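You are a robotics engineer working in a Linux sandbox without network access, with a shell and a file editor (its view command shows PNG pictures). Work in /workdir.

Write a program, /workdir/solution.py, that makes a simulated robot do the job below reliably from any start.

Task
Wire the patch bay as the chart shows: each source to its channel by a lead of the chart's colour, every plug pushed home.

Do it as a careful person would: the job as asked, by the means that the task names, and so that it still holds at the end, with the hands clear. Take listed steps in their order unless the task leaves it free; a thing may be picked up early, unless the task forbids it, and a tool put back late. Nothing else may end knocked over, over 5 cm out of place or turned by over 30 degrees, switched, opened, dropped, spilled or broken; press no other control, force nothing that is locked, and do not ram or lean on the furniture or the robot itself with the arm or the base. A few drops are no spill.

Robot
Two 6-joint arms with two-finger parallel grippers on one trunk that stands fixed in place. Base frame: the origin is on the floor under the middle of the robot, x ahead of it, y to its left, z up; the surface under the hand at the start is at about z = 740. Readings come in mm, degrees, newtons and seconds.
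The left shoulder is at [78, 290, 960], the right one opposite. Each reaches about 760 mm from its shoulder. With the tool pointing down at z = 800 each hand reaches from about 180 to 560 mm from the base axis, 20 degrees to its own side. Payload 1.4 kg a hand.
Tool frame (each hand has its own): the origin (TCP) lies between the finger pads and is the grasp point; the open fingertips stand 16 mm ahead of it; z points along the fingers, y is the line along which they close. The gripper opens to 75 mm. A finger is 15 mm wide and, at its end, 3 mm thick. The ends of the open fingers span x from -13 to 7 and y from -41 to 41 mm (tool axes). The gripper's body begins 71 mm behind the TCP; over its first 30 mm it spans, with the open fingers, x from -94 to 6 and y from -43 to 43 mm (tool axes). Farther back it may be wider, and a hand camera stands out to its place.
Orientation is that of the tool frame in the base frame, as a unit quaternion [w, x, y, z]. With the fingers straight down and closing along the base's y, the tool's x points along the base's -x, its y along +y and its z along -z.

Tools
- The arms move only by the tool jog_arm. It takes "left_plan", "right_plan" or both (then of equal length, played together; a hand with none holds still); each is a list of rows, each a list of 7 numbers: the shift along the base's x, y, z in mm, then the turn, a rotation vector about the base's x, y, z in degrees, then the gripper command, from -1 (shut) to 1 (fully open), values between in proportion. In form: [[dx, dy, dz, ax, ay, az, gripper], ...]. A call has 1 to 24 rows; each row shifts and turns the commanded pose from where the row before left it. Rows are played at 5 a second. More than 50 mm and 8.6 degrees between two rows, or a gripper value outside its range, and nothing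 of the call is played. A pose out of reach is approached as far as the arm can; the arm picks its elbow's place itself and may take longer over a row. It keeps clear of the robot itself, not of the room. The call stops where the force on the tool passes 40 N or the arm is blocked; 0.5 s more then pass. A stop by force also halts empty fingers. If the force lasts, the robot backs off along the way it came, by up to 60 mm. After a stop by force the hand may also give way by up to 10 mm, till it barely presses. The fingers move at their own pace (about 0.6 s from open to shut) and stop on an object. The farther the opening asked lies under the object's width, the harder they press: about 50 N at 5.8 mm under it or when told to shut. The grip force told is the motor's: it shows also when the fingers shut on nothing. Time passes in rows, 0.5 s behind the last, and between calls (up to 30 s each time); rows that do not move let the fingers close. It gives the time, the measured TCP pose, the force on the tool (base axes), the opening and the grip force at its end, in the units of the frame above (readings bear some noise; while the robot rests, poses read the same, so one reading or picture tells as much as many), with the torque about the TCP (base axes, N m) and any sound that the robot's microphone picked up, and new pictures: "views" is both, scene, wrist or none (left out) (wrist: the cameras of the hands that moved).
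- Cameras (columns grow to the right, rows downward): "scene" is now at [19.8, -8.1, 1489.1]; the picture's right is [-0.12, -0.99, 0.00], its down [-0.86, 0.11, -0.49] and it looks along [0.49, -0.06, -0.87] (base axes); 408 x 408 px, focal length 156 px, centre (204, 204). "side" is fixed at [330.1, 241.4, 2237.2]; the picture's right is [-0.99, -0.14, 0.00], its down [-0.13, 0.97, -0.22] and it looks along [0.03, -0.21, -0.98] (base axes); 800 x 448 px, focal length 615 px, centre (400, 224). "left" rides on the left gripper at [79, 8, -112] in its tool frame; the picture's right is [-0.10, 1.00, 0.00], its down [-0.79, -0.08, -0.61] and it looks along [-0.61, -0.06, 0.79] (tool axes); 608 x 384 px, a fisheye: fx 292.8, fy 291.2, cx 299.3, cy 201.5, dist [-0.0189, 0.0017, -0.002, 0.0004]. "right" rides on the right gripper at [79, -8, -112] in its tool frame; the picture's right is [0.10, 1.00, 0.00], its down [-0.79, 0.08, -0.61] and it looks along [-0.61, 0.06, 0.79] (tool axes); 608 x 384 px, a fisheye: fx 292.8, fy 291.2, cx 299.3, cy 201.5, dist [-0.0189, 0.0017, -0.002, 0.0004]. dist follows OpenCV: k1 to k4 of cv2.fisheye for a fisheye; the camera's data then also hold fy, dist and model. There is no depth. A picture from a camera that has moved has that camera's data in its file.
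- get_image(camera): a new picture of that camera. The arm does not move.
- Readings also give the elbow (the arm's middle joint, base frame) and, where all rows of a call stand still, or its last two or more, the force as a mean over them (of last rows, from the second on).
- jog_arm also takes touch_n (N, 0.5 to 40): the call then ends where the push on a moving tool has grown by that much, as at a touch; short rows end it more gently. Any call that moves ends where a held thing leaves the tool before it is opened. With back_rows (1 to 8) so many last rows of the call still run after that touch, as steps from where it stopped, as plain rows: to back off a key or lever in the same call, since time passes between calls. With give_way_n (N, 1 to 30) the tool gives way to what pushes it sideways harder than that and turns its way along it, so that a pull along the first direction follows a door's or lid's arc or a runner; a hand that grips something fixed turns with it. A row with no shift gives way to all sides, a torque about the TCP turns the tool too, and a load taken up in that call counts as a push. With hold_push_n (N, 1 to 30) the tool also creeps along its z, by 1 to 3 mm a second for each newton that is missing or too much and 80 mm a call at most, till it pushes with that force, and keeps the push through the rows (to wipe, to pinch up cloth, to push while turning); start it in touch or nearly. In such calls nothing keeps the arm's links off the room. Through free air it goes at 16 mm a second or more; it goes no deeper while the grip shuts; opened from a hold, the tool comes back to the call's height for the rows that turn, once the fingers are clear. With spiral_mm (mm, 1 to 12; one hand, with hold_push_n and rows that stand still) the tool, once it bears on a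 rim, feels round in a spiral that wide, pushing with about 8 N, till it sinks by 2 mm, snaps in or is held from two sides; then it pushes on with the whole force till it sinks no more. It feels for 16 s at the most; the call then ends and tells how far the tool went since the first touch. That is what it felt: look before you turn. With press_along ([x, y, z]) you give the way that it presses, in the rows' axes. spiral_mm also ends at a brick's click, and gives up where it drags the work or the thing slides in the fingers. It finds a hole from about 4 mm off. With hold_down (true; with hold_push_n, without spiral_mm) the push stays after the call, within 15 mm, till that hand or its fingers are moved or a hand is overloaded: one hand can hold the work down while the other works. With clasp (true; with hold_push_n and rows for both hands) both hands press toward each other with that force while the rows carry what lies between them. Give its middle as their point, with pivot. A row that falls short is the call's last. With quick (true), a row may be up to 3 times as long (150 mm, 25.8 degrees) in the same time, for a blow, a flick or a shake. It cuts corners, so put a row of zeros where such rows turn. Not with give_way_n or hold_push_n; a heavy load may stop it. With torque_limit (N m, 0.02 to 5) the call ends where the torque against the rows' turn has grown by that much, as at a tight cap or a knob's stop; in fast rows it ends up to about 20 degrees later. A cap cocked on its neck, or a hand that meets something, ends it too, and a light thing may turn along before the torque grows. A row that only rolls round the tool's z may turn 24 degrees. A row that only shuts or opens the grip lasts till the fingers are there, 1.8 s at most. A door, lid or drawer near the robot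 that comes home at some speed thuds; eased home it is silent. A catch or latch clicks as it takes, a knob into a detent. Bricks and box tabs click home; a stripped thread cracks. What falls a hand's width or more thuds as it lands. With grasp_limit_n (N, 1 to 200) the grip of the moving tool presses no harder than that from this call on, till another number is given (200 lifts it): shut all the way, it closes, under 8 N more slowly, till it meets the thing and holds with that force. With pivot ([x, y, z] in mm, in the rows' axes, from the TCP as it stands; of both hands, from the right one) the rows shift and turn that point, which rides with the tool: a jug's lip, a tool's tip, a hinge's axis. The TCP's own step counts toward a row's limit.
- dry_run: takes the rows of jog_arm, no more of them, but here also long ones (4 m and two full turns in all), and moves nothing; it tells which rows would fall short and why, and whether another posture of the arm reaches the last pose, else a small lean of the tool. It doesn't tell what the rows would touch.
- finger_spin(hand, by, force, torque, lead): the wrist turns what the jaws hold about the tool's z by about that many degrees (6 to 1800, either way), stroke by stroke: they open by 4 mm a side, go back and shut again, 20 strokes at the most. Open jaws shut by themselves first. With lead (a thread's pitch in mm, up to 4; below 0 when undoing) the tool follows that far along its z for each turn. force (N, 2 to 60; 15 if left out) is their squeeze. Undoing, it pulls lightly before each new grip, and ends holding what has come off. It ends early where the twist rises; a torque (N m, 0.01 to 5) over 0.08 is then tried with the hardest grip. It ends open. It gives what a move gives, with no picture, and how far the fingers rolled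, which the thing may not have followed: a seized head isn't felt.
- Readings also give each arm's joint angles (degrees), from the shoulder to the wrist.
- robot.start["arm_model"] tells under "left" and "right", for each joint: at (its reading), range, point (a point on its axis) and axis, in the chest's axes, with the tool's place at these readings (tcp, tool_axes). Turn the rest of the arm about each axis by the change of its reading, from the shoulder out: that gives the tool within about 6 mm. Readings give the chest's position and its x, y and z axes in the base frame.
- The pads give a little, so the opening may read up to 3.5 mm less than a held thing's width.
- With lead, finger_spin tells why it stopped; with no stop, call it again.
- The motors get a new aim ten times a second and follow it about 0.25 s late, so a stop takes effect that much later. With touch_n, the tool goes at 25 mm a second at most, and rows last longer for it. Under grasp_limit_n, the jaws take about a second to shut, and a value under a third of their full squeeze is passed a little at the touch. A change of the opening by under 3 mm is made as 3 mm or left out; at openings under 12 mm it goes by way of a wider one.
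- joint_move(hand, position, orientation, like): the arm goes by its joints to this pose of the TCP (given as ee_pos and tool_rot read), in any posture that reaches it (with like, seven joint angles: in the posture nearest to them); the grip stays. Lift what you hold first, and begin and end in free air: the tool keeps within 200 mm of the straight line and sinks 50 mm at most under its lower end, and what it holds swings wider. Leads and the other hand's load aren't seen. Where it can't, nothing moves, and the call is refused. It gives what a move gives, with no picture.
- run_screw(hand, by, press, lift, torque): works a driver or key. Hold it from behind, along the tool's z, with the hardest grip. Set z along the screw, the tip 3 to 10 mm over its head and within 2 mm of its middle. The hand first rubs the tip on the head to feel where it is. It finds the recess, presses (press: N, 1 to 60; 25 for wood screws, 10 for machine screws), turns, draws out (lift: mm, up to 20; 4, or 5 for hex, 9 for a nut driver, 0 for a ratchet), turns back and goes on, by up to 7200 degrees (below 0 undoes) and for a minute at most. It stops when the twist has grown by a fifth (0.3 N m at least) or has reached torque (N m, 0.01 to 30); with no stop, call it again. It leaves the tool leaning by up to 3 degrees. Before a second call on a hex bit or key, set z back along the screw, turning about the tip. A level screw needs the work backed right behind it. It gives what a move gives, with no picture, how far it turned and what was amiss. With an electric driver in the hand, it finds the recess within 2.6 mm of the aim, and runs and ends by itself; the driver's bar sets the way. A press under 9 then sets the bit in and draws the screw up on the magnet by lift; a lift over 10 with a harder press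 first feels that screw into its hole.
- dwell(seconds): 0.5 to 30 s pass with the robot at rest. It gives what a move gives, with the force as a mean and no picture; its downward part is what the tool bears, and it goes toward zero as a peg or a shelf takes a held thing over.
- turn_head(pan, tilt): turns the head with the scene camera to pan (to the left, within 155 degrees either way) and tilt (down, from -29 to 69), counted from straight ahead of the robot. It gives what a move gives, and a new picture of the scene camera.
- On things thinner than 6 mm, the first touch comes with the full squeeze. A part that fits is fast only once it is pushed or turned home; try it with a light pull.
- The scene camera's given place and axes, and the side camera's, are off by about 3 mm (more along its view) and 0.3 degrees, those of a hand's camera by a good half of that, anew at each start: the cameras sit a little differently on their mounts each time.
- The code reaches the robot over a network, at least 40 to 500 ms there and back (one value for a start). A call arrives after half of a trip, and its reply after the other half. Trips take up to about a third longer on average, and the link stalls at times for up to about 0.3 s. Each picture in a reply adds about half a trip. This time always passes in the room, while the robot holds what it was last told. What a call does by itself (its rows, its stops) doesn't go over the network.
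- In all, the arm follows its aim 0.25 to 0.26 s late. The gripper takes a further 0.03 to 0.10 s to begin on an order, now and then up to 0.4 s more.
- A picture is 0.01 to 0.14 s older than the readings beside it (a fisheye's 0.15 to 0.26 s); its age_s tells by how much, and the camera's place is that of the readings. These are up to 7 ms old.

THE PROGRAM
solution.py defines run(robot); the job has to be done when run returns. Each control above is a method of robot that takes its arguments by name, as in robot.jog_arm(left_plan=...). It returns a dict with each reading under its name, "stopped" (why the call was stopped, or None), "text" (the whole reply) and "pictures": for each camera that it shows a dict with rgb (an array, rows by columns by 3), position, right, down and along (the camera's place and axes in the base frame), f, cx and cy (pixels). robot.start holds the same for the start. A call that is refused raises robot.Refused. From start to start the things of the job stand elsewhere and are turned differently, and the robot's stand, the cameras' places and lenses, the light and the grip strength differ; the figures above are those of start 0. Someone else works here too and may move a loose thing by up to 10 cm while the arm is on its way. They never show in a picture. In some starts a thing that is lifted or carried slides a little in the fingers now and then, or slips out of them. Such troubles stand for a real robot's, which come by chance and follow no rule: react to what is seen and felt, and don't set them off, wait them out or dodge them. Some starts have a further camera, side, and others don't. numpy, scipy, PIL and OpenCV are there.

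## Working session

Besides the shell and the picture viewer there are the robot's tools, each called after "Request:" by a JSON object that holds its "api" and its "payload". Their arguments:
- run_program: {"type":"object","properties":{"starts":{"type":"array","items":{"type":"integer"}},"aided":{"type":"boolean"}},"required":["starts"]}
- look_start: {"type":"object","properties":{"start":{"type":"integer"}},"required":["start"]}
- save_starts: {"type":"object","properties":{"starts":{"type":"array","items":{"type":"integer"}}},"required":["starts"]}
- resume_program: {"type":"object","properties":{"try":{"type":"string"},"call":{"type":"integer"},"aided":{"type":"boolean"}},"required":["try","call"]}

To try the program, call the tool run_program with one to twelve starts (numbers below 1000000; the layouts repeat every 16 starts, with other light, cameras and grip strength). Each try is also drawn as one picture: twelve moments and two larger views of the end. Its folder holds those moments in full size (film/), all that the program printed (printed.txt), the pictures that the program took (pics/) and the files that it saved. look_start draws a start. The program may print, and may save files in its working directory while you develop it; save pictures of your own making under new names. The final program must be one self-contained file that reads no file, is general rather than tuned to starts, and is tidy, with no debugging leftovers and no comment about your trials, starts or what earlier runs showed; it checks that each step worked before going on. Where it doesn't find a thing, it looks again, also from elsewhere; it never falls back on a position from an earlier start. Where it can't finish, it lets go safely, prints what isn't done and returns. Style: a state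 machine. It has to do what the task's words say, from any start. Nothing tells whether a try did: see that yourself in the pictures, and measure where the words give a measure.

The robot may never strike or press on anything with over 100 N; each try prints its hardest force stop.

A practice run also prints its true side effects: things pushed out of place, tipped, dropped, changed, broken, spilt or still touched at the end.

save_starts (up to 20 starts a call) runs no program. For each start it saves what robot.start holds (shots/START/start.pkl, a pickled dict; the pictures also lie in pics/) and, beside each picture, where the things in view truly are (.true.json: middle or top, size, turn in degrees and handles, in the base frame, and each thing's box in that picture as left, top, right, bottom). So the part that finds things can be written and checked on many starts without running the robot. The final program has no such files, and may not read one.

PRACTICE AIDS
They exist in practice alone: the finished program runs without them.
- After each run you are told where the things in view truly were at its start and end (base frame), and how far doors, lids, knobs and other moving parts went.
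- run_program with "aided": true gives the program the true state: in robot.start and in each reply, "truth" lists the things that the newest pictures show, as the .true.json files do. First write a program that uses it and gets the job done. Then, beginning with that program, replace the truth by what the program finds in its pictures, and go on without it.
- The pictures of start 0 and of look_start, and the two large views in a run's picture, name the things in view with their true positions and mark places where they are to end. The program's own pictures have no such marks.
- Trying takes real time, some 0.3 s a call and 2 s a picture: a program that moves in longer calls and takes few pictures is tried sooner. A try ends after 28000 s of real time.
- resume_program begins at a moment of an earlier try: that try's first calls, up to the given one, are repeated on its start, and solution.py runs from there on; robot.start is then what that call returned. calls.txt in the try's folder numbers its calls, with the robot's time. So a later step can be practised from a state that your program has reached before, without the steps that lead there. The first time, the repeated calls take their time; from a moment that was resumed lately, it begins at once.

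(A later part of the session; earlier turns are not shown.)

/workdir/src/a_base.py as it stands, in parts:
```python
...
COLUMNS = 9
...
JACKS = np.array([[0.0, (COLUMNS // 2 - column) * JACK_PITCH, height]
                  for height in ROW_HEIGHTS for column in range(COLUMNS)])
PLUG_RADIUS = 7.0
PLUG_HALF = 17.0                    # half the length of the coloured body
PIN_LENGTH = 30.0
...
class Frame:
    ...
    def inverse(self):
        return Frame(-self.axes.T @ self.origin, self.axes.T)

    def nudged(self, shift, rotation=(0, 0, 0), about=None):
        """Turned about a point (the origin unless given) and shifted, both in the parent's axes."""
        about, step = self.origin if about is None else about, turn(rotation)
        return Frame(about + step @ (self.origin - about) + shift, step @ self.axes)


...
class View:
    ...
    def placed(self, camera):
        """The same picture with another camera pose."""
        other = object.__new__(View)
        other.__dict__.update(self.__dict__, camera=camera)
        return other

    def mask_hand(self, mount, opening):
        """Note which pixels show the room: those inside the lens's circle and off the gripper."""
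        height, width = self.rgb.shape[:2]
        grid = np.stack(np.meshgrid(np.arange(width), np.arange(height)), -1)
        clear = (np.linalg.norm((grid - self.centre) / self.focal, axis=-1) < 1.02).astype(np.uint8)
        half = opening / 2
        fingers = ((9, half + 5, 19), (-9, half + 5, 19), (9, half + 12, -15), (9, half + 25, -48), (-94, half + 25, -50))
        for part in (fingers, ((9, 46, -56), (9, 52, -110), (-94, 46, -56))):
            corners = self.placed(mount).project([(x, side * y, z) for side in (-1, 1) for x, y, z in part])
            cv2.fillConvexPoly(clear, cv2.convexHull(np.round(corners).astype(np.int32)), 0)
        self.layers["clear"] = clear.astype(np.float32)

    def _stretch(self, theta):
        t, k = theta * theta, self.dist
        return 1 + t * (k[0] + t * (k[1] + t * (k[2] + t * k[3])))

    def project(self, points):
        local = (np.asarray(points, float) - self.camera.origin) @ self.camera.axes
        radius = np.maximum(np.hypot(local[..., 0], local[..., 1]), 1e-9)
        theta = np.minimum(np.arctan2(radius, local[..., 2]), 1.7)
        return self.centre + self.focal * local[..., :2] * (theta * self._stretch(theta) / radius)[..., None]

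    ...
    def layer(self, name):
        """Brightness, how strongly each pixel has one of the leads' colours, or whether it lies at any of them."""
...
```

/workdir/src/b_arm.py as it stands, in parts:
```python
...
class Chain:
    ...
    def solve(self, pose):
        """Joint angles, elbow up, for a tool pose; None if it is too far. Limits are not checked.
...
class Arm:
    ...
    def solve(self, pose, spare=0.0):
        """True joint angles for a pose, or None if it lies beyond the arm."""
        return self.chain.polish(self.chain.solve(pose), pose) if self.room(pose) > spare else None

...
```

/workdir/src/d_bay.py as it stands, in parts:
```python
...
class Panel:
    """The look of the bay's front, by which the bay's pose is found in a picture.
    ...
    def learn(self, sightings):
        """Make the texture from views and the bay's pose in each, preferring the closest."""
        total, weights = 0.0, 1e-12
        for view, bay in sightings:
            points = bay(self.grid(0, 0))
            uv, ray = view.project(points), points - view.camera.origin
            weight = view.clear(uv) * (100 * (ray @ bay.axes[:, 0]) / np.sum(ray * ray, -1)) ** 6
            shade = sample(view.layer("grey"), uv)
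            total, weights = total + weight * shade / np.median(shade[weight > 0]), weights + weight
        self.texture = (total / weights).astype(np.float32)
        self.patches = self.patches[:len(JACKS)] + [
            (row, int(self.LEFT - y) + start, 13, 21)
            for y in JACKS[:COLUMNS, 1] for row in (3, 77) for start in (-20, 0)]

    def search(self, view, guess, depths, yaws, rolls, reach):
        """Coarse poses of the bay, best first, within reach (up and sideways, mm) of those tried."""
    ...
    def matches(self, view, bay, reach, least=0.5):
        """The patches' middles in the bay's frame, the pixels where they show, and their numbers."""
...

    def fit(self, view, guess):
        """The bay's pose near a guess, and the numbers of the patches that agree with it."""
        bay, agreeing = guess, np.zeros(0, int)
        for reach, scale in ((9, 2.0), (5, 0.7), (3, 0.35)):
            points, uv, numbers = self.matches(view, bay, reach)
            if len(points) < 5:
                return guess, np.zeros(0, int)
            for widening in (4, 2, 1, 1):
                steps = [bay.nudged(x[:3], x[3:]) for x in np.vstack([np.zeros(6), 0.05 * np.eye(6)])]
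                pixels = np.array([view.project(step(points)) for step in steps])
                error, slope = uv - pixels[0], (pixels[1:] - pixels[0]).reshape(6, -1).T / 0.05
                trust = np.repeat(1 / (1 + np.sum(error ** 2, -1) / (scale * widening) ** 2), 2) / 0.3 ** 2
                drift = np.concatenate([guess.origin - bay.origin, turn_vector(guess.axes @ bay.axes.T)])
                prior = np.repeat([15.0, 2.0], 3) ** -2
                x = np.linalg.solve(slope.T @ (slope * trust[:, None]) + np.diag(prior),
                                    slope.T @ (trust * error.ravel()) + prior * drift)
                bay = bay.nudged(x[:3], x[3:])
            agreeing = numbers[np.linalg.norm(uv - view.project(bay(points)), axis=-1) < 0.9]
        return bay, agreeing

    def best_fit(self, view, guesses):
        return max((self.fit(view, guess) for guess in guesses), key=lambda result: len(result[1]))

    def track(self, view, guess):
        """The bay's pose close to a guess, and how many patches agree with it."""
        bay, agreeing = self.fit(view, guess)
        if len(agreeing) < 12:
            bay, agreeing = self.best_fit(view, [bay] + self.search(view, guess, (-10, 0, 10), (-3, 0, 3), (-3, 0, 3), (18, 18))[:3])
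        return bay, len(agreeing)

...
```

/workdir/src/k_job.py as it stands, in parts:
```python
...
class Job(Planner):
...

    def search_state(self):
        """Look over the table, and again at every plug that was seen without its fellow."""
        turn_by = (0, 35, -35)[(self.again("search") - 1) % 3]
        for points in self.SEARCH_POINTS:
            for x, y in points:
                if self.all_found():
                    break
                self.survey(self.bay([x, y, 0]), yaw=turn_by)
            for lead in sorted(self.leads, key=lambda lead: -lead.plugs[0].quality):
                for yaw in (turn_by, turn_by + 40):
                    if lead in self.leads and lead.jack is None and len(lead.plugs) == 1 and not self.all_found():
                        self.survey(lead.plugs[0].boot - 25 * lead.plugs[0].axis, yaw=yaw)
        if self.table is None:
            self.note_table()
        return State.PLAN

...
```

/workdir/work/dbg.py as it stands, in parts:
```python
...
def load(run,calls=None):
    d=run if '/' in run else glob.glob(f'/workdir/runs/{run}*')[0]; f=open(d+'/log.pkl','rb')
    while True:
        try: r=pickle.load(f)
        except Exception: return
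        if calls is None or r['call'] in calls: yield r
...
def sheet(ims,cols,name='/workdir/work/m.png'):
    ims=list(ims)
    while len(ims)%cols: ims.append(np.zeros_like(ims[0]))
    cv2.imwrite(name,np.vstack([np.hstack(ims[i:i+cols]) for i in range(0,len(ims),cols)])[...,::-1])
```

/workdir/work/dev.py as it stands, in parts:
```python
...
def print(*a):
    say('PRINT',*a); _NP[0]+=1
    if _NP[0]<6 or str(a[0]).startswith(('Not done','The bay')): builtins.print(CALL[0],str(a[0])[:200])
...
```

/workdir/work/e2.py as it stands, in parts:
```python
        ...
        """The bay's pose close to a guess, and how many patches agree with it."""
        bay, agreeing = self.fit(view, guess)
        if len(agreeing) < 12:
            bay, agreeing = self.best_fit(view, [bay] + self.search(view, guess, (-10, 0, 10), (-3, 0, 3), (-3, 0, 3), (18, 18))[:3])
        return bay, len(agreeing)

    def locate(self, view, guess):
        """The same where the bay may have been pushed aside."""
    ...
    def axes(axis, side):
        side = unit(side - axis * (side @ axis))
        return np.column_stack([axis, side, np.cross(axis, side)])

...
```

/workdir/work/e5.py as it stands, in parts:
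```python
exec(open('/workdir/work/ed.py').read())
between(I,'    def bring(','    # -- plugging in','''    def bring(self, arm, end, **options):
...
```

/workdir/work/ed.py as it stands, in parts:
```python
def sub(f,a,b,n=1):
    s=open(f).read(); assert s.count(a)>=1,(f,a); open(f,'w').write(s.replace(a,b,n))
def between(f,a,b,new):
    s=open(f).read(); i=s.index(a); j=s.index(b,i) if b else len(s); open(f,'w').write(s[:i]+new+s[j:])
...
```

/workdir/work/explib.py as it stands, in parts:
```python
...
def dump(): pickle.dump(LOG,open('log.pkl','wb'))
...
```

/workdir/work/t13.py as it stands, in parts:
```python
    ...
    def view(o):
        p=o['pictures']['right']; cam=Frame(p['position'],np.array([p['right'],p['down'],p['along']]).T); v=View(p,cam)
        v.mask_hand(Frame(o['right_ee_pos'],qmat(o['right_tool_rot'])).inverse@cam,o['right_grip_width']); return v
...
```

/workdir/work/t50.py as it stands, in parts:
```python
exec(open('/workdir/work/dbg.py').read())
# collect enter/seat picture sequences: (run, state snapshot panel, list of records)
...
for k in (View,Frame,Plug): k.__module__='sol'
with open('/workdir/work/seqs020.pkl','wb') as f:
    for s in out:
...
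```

View /workdir/work/m.png

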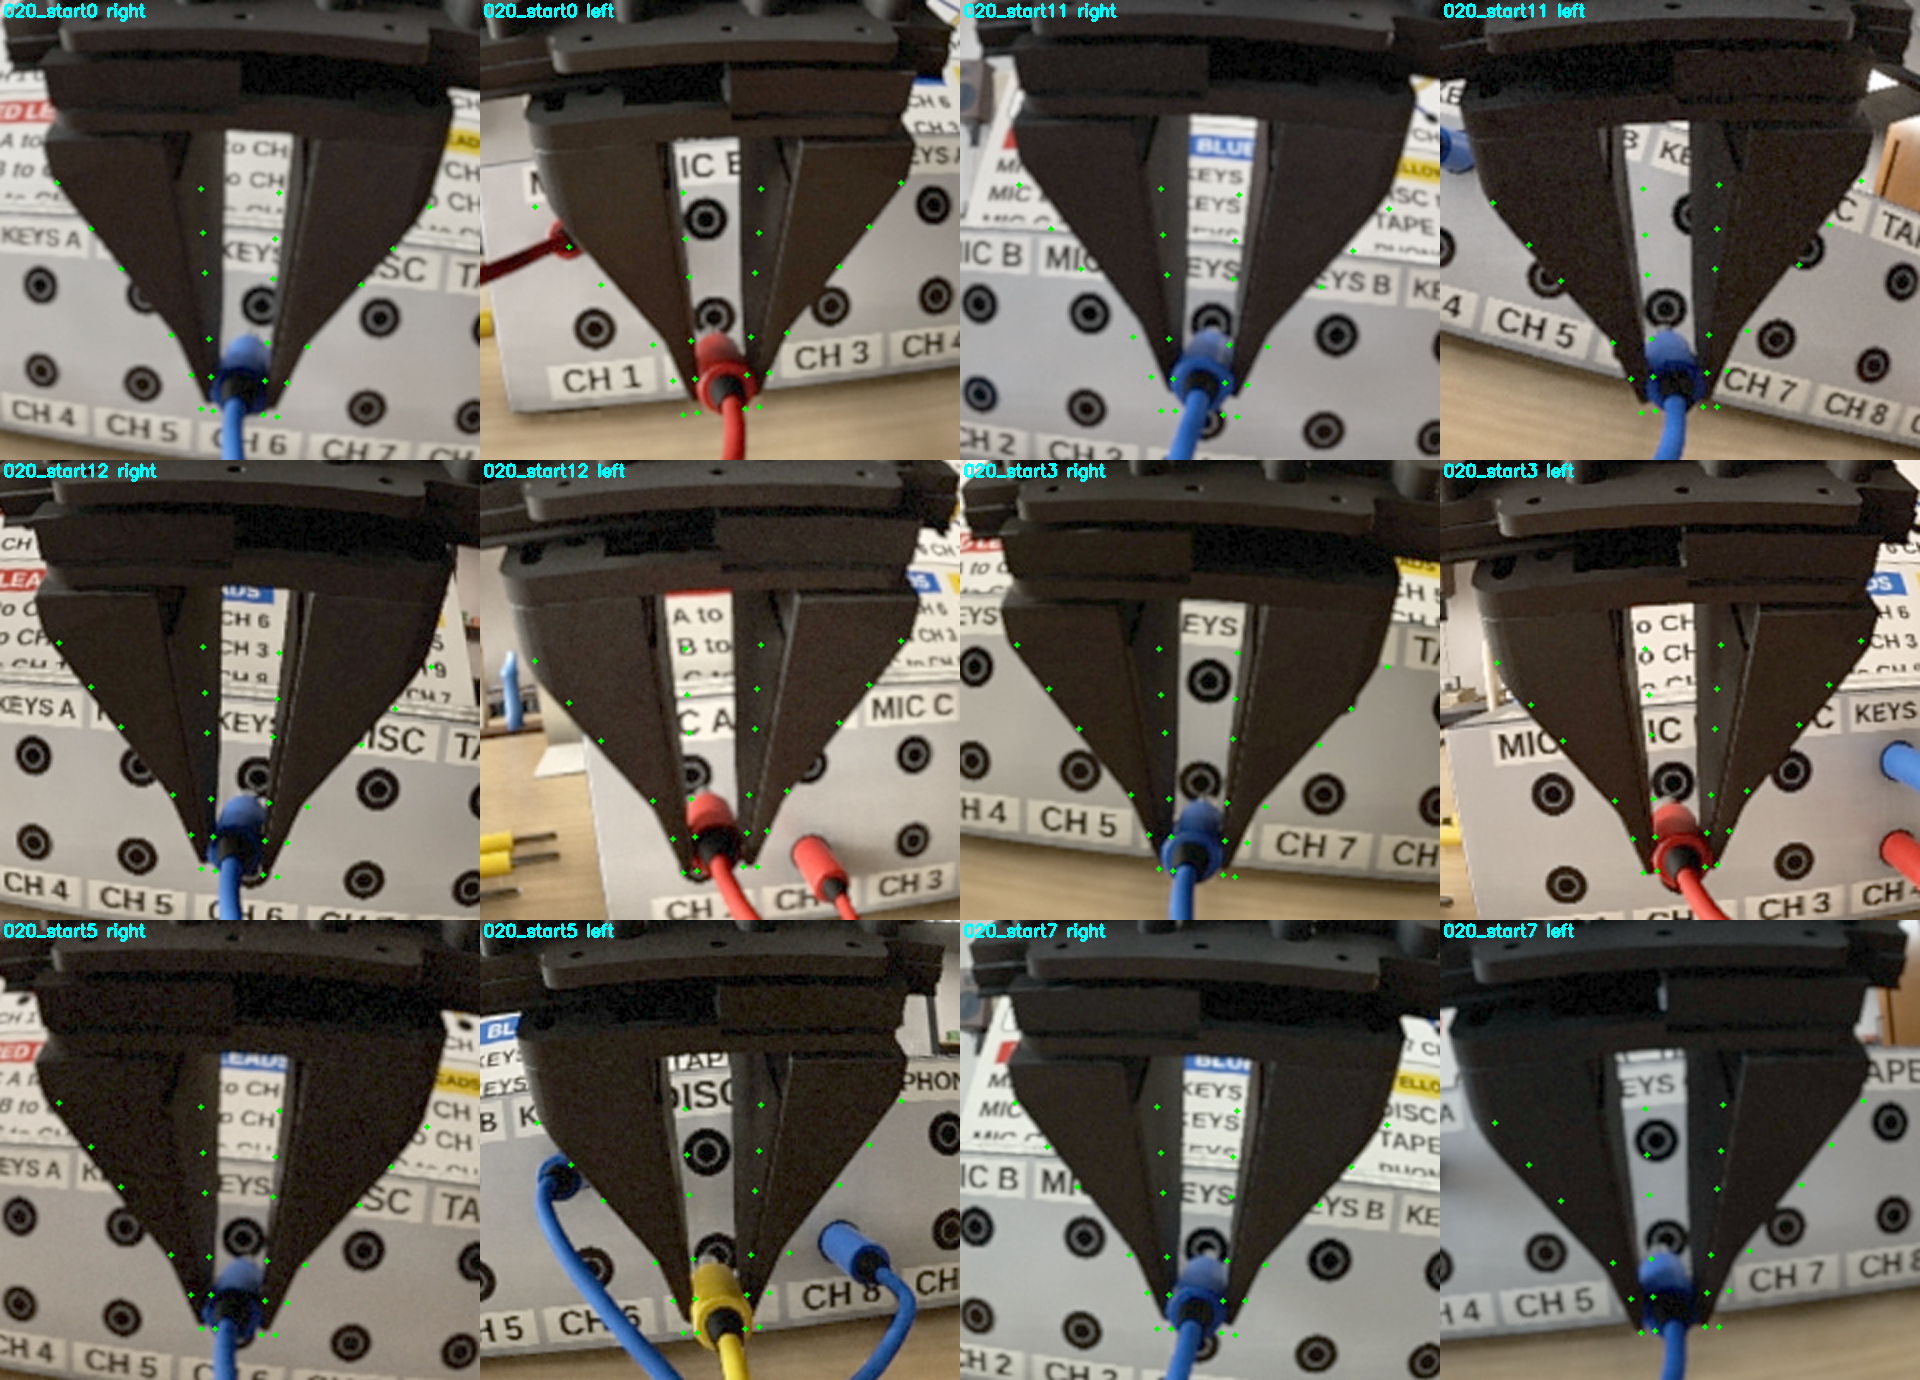

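```bash
cd /workdir && cp -r src work/src_v20 && cat work/ed.py && cat > work/e1.py <<'E'
exec(open('/workdir/work/ed.py').read())
between(A,'        clear = (np.linalg.norm((grid','    def _stretch','''        hand, half = np.zeros((height, width), np.uint8), opening / 2
        fingers = ((9, half + 5, 19), (-9, half + 5, 19), (9, half + 12, -15), (9, half + 27, -48), (-94, half + 27, -50))
        for part in (fingers, ((9, 48, -52), (9, 54, -110), (-94, 48, -52))):
            corners = self.placed(mount).project([(x, side * y, z) for side in (-1, 1) for x, y, z in part])
            cv2.fillConvexPoly(hand, cv2.convexHull(np.round(corners).astype(np.int32)), 1)
        shade = cv2.morphologyEx(cv2.blur(self.rgb.max(-1), (3, 3)), cv2.MORPH_CLOSE, np.ones((41, 1)))
        dark = hand * (shade < 1.5 * np.percentile(shade[hand > 0], 40) + 18)
        lens = np.linalg.norm((grid - self.centre) / self.focal, axis=-1) < 1.02
        self.layers["clear"] = np.float32(lens & (cv2.dilate(dark, np.ones((5, 3))) == 0))

''')
sub(A,'those inside the lens\'s circle and off the gripper."""','those inside the lens\'s circle and off the long, black fingers."""')
E
python3 work/e1.py && sed -n 108,128p src/a_base.py && cat > work/t51.py <<'E'
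exec(open('/workdir/work/dbg.py').read())
def seqs():
    f=open('/workdir/work/seqs020.pkl','rb')
    while True:
        try: yield pickle.load(f)
        except EOFError: return
ims=[];seen=collections.Counter()
for s in seqs():
    key=(s['run'],s['hand']); seen[key]+=1
    if seen[key] not in(1,8): continue
    p=s['pics'][2 if seen[key]==1 else -1]; v=p['view']; v.mask_hand(s['mount'],p['width'])
    im=(255*(v.rgb/255.)**0.6).astype(np.uint8)
    im[v.layers['clear']==0,1]=160; m=(v.layer('coloured')>0)&(v.layers['clear']>0); im[m]=im[m]//2+np.array([120,0,120],np.uint8)
    im=im[::-1,::-1][0:250,170:450]
    im=cv2.resize(im,None,fx=1.3,fy=1.3,interpolation=cv2.INTER_CUBIC); cv2.putText(im,'%s %s'%key,(3,16),0,0.55,(0,255,255),2); ims.append(im)
sheet(ims,5)
E
timeout 200 python3 work/t51.py
```

```text
def sub(f,a,b,n=1):
    s=open(f).read(); assert s.count(a)>=1,(f,a); open(f,'w').write(s.replace(a,b,n))
def between(f,a,b,new):
    s=open(f).read(); i=s.index(a); j=s.index(b,i) if b else len(s); open(f,'w').write(s[:i]+new+s[j:])
A,B,C,D,E_,F,G,H,I,J,K=['/workdir/src/'+n+'.py' for n in 'a_base b_arm c_plug d_bay e_table f_chart g_grip h_cell i_fitter j_plan k_job'.split()]
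    flat = np.pad(flat, ((0, -count % 512), (0, 0))).reshape(-1, 512, 2)
    out = cv2.remap(image, flat, None, cv2.INTER_LINEAR, borderMode=cv2.BORDER_REPLICATE)
    return out.reshape((-1,) + image.shape[2:])[:count].reshape(uv.shape[:-1] + image.shape[2:])


class View:
    """A hand camera's picture and the camera's pose (axes: right, down, along)."""

    def __init__(self, picture, camera):
        self.rgb = np.asarray(picture["rgb"])
        self.focal = np.array([picture["f"], picture.get("fy", picture["f"])], float)
        self.centre = np.array([picture["cx"], picture["cy"]], float)
        self.dist = np.array(picture["dist"], float)
        self.camera = camera
        self.layers = {}

    def placed(self, camera):
        """The same picture with another camera pose."""
        other = object.__new__(View)
        other.__dict__.update(self.__dict__, camera=camera)
        return other
```

View /workdir/work/m.png

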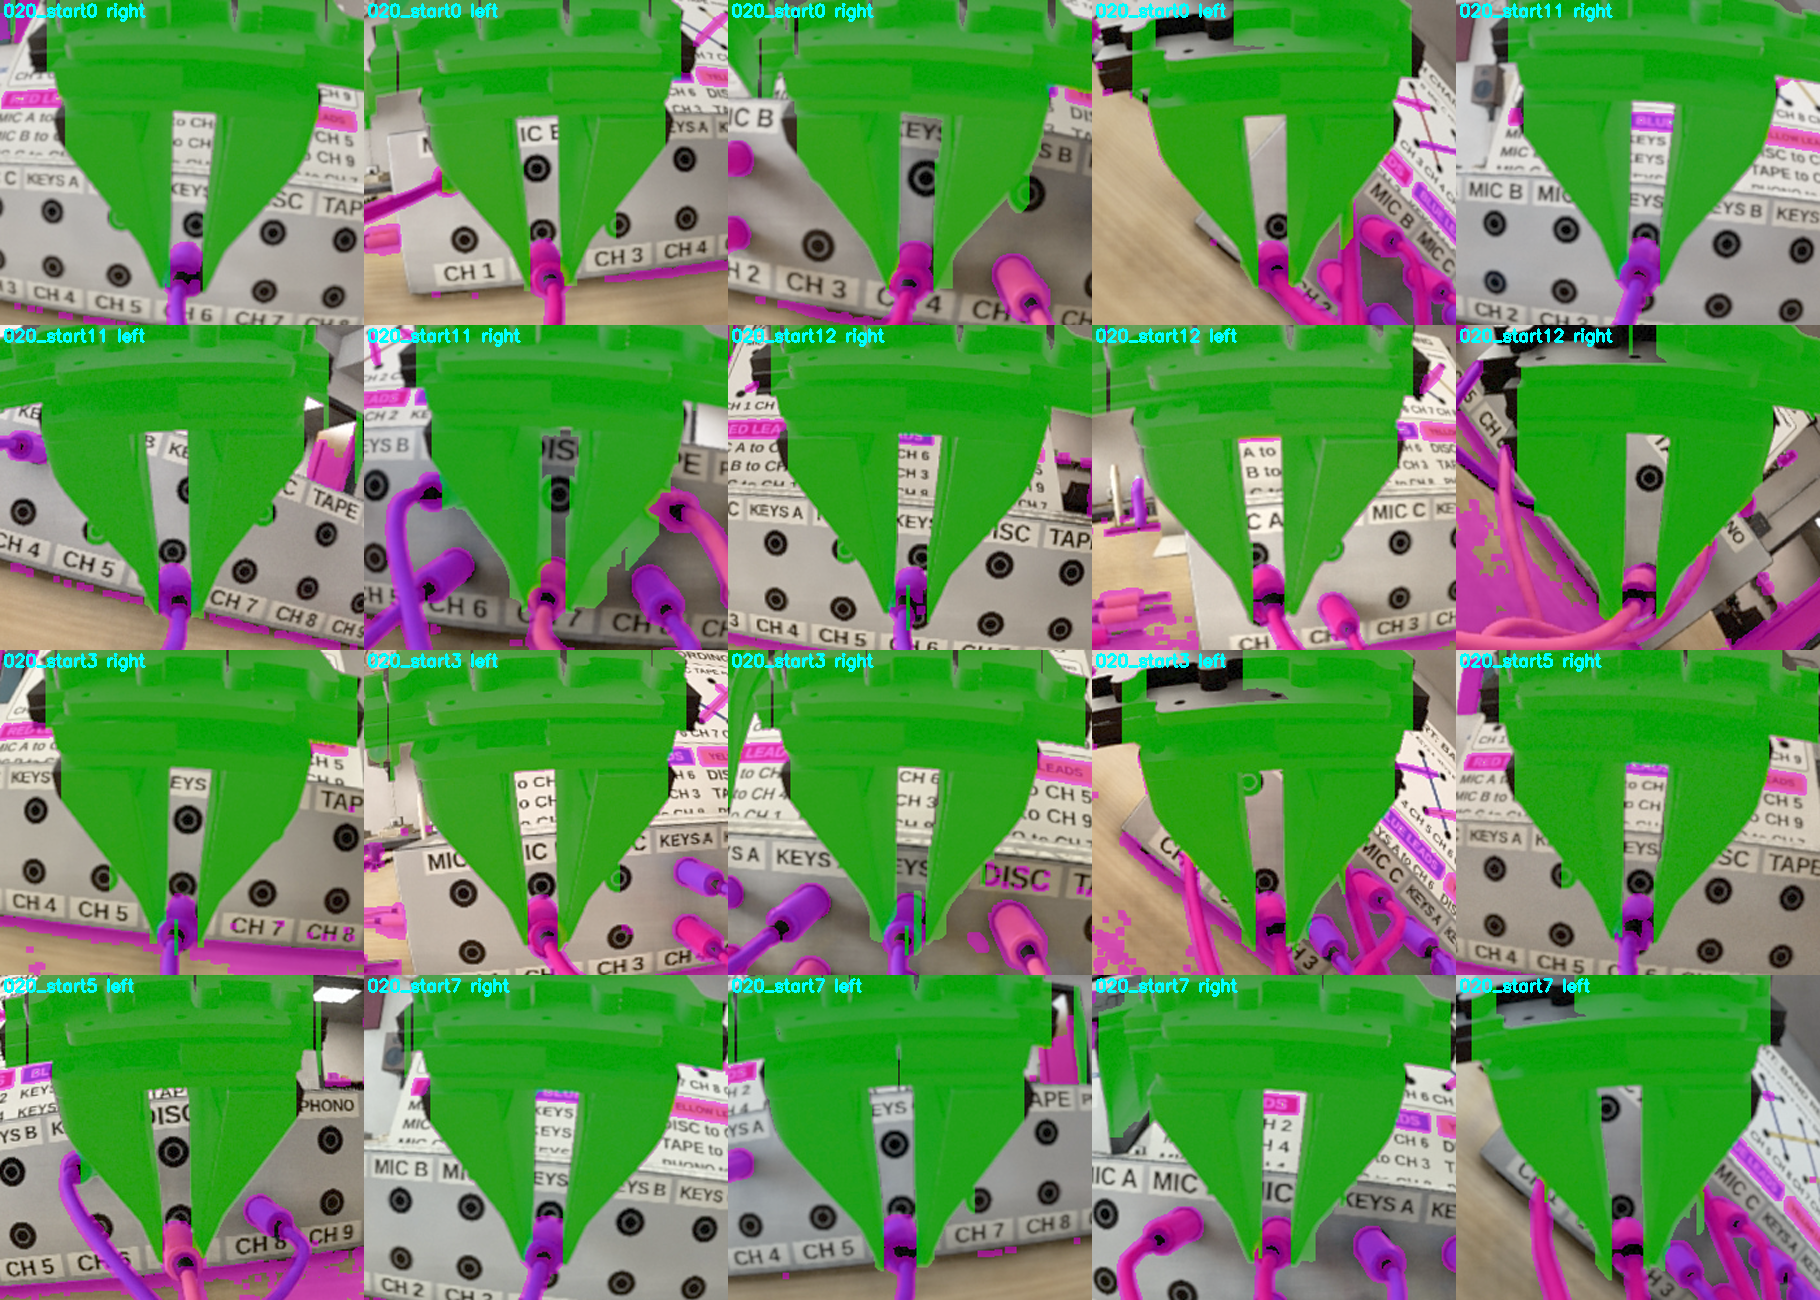

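```bash
cd /workdir && cat > work/e1.py <<'E'
exec(open('/workdir/work/ed.py').read())
sub(A,'''        fingers = ((9, half + 5, 19), (-9, half + 5, 19), (9, half + 12, -15), (9, half + 27, -48), (-94, half + 27, -50))
        for part in (fingers, ((9, 48, -52), (9, 54, -110), (-94, 48, -52))):''','''        fingers = ((9, half + 7, 20), (-9, half + 7, 20), (9, half + 34, -45), (-94, half + 34, -50))
        for part in (fingers, ((9, 54, -52), (9, 60, -110), (-94, 54, -52))):''')
between(D,'''        self.patches = self.patches[:len(JACKS)] + [''','    def search','''        self.patches = self.patches[:len(JACKS)] + [
            (row, int(self.LEFT - y) + start, 15, 17)
            for y in JACKS[:COLUMNS, 1] for row in (2, 76) for start in (-21, -8, 5)]

''')
between(D,'    def fit(self','    def best_fit','''    def fit(self, view, guess, spread=(15.0, 2.0)):
        """The bay's pose near a guess (within a spread of mm and degrees), and the numbers of the patches that agree."""
        x, eye, prior = np.zeros(6), view.camera.origin, np.repeat(spread, 3) ** -2
        for reach, scale in ((9, 2.0), (5, 0.7), (3, 0.35)):
            points, uv, numbers = self.matches(view, guess.nudged(x[:3], x[3:], eye), reach)
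            if len(points) < 2:
                return guess, numbers[:0]
            for widening in (4, 2, 1, 1):
                steps = x + np.vstack([np.zeros(6), 0.05 * np.eye(6)])
                pixels = np.array([view.project(guess.nudged(step[:3], step[3:], eye)(points)) for step in steps])
                error, slope = uv - pixels[0], (pixels[1:] - pixels[0]).reshape(6, -1).T / 0.05
                trust = np.repeat(1 / (1 + np.sum(error ** 2, -1) / (scale * widening) ** 2), 2) / 0.35 ** 2
                x = x + np.linalg.solve(slope.T @ (slope * trust[:, None]) + np.diag(prior),
                                        slope.T @ (trust * error.ravel()) - prior * x)
        bay = guess.nudged(x[:3], x[3:], eye)
        return bay, numbers[np.linalg.norm(uv - view.project(bay(points)), axis=-1) < 0.9]

''')
sub(D,'''        bay, agreeing = self.fit(view, guess)
        if len(agreeing) < 12:
            bay, agreeing = self.best_fit(view, [bay] + self.search(view, guess, (-10, 0, 10), (-3, 0, 3), (-3, 0, 3), (18, 18))[:3])
        return bay, len(agreeing)''','''        bay, agreeing = self.fit(view, guess, (5.0, 1.5))
        if len(agreeing) < 15:
            other, more = self.best_fit(view, self.search(view, guess, (-10, 0, 10), (-3, 0, 3), (-3, 0, 3), (18, 18))[:3])
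            if len(more) > len(agreeing) + 4:
                return other, len(more)
        return bay, len(agreeing)''')
E
python3 work/e1.py && cat > work/t52.py <<'E'
import sys
SRC=sys.argv[1]
exec(open('/workdir/work/dbg.py').read().replace('/workdir/src/','/workdir/%s/'%SRC))
def seqs():
    f=open('/workdir/work/seqs020.pkl','rb')
    while True:
        try: yield pickle.load(f)
        except EOFError: return
res={}; t0=time.time()
for i,s in enumerate(seqs()):
    if len(sys.argv)>3 and i%2!=int(sys.argv[3]): continue
    P=Panel(); 
    class V: pass
    # patches as after learning
    v0=s['pics'][0]['view']; P.learn([(v0,s['bay'])]); P.texture=s['texture']
    bay=None
    for p in s['pics']:
        if 'recover' in p['who'] or 'release' in p['who']: break
        v=p['view']; v.mask_hand(s['mount'],p['width'])
        new,n=P.locate(v,s['bay']) if bay is None else P.track(v,bay)
        j=lambda b:p['pose'].inverse(b(JACKS[s['jack']]))
        res[s['run'],p['call']]=dict(n=n,jack=j(new),pred=None if bay is None else j(bay),bay=(new.origin,new.axes),who=p['who'],J=s['jack'],roll=s['roll'],seq=i,axis=p['pose'].axes.T@new.axes[:,0])
        bay=new
pickle.dump(res,open(sys.argv[2],'wb')); print(len(res),time.time()-t0)
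E
(OMP_NUM_THREADS=1 timeout 560 python3 work/t52.py work/src_v20 work/r_old.pkl 2>&1 | tail -3 &  OMP_NUM_THREADS=1 timeout 560 python3 work/t52.py src work/r_new.pkl 2>&1 | tail -3; wait)
```

```text
784 251.98668813705444
784 267.82260513305664
```

```bash
cd /workdir && cat > work/t53.py <<'E'
import pickle,numpy as np,sys
np.set_printoptions(precision=1,suppress=True,linewidth=200)
o=pickle.load(open('work/r_old.pkl','rb')); n=pickle.load(open('work/r_new.pkl','rb'))
c=lambda r:np.array([v['n'] for v in r.values()])
print('old',np.percentile(c(o),[1,5,10,25,50]),(c(o)<5).sum(),'new',np.percentile(c(n),[1,5,10,25,50]),(c(n)<5).sum(),(c(n)<3).sum())
d=np.array([n[k]['jack']-o[k]['jack'] for k in o if o[k]['n']>=10]); print('diff rms',np.sqrt((d**2).mean(0)),np.abs(d).max(0))
for k in o:
    if o[k]['n']<7 or n[k]['n']<8 or np.linalg.norm(n[k]['jack']-o[k]['jack'])>3:
        print(k[0][9:],k[1],n[k]['who'][-14:],'J',n[k]['J'],n[k]['roll'],'n',o[k]['n'],n[k]['n'],'new-old',n[k]['jack']-o[k]['jack'],'new-pred',None if n[k]['pred'] is None else n[k]['jack']-n[k]['pred'])
E
python3 work/t53.py
```

```text
old [ 0.  8. 14. 18. 23.] 28 new [12. 18. 23. 28. 35.] 0 0
diff rms [0.1 0.  0.1] [0.9 0.4 1. ]
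0 384 er/move/follow J 14 -47 n 6 15 new-old [-0.3  0.   0.2] new-pred [ 0.8 -2.2  0.6]
0 539 e/enter/settle J 9 -47 n 0 20 new-old [-6.6  1.  -0.3] new-pred [-6.5  0.9 -0.2]
0 545 e/enter/settle J 9 -47 n 0 21 new-old [-6.1  0.2 -0.6] new-pred [-6.1  0.2 -0.5]
0 563 e/enter/settle J 9 -47 n 0 21 new-old [-8.4  0.8  0.5] new-pred [-7.5  0.8 -0.3]
0 569 e/enter/settle J 9 -47 n 0 11 new-old [-7.8  0.4  0.4] new-pred [-7.9  0.2  0.6]
0 587 e/enter/settle J 9 -47 n 0 26 new-old [-7.2  0.9 -0.7] new-pred [-7.5  0.7 -0.1]
0 593 e/enter/settle J 9 -47 n 0 24 new-old [-7.1  0.3 -1. ] new-pred [-7.3  0.2 -0.7]
0 611 e/enter/settle J 9 -47 n 0 16 new-old [-7.9 -0.3 -0.3] new-pred [-7.9 -0.3 -0.2]
0 617 e/enter/settle J 9 -47 n 0 19 new-old [-7.4  0.5 -0.4] new-pred [-7.5  0.4 -0.2]
11 541 er/move/follow J 9 0 n 0 26 new-old [ 2.1 -0.4 -1. ] new-pred [ 2.1 -0.4 -1.1]
11 546 er/move/follow J 9 0 n 0 21 new-old [ 2.3 -2.8 -1.4] new-pred [ 2.4 -2.8 -1.5]
12 408 er/move/follow J 17 -47 n 6 16 new-old [ 9.2 -4.4 -7. ] new-pred [-1.3  0.9 -0.9]
12 409 e/enter/settle J 17 -47 n 0 12 new-old [ 4.6 -6.7 -6.7] new-pred [-4.7 -2.4  0.2]
12 414 er/move/follow J 17 -47 n 6 18 new-old [ 0.1 -0.3 -0.2] new-pred [ 8.3  2.2 -1.9]
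12 415 e/enter/settle J 17 -47 n 5 13 new-old [-1.7  0.9  1.2] new-pred [-5.6 -2.1 -0.5]
12 417 e/enter/settle J 17 -47 n 6 15 new-old [-0.3 -0.1  0.1] new-pred [-1.5 -3.5 -0.5]
12 418 e/enter/settle J 17 -47 n 0 8 new-old [ 1.2  0.1 -0.6] new-pred [ 1.4  0.1 -0.8]
12 444 er/move/follow J 17 -47 n 5 13 new-old [ 2.  -1.2 -1.5] new-pred [ 2.8 -0.3 -0.7]
12 445 e/enter/settle J 17 -47 n 0 12 new-old [-2.1 -4.1 -2.8] new-pred [-4.1 -2.9 -1.4]
12 450 er/move/follow J 17 -47 n 6 14 new-old [-0.2 -0.   0.2] new-pred [ 7.7  1.9 -1.3]
12 451 e/enter/settle J 17 -47 n 0 12 new-old [-5.1 -2.7 -1.1] new-pred [-4.8 -2.7 -1.3]
12 476 er/move/follow J 17 -47 n 0 10 new-old [-0.4  0.1 -0.9] new-pred [-0.4  0.1 -0.9]
12 481 er/move/follow J 17 -47 n 0 14 new-old [ 3.1  4.3 -2.2] new-pred [ 3.1  4.3 -2.1]
12 505 er/move/follow J 17 -47 n 0 9 new-old [-0.  -0.2 -0.3] new-pred [-0.  -0.2 -0.3]
12 510 er/move/follow J 17 -47 n 0 10 new-old [ 5.2  2.5 -1.7] new-pred [ 5.2  2.5 -1.7]
3 537 e/enter/settle J 9 0 n 0 26 new-old [-2.4  4.4  0.2] new-pred [-2.   4.7 -0.1]
3 570 e/enter/settle J 10 -47 n 0 23 new-old [-6.4  0.3 -0.7] new-pred [-6.5  0.3 -0.6]
3 576 e/enter/settle J 10 -47 n 0 23 new-old [-7.   1.4 -0.8] new-pred [-7.1  1.4 -0.8]
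3 600 e/enter/settle J 10 -47 n 0 22 new-old [-5.8  3.  -0.7] new-pred [-5.9  3.  -0.7]
3 606 e/enter/settle J 10 -47 n 0 21 new-old [-4.4  3.6 -0.4] new-pred [-4.4  3.6 -0.5]
3 630 e/enter/settle J 10 -47 n 0 24 new-old [-5.1 -1.1 -1.3] new-pred [-5.  -1.  -1.4]
3 636 e/enter/settle J 10 -47 n 0 25 new-old [-6.   0.9 -0.7] new-pred [-5.9  0.9 -0.8]
7 534 e/enter/settle J 10 -47 n 0 29 new-old [-7.   1.7 -0.4] new-pred [-7.   1.7 -0.5]
7 540 e/enter/settle J 10 -47 n 0 24 new-old [-6.8  1.1 -0.6] new-pred [-6.9  1.1 -0.6]
7 593 e/enter/settle J 0 0 n 0 23 new-old [-6.6  4.7  0.3] new-pred [-6.7  4.8  0.6]
```

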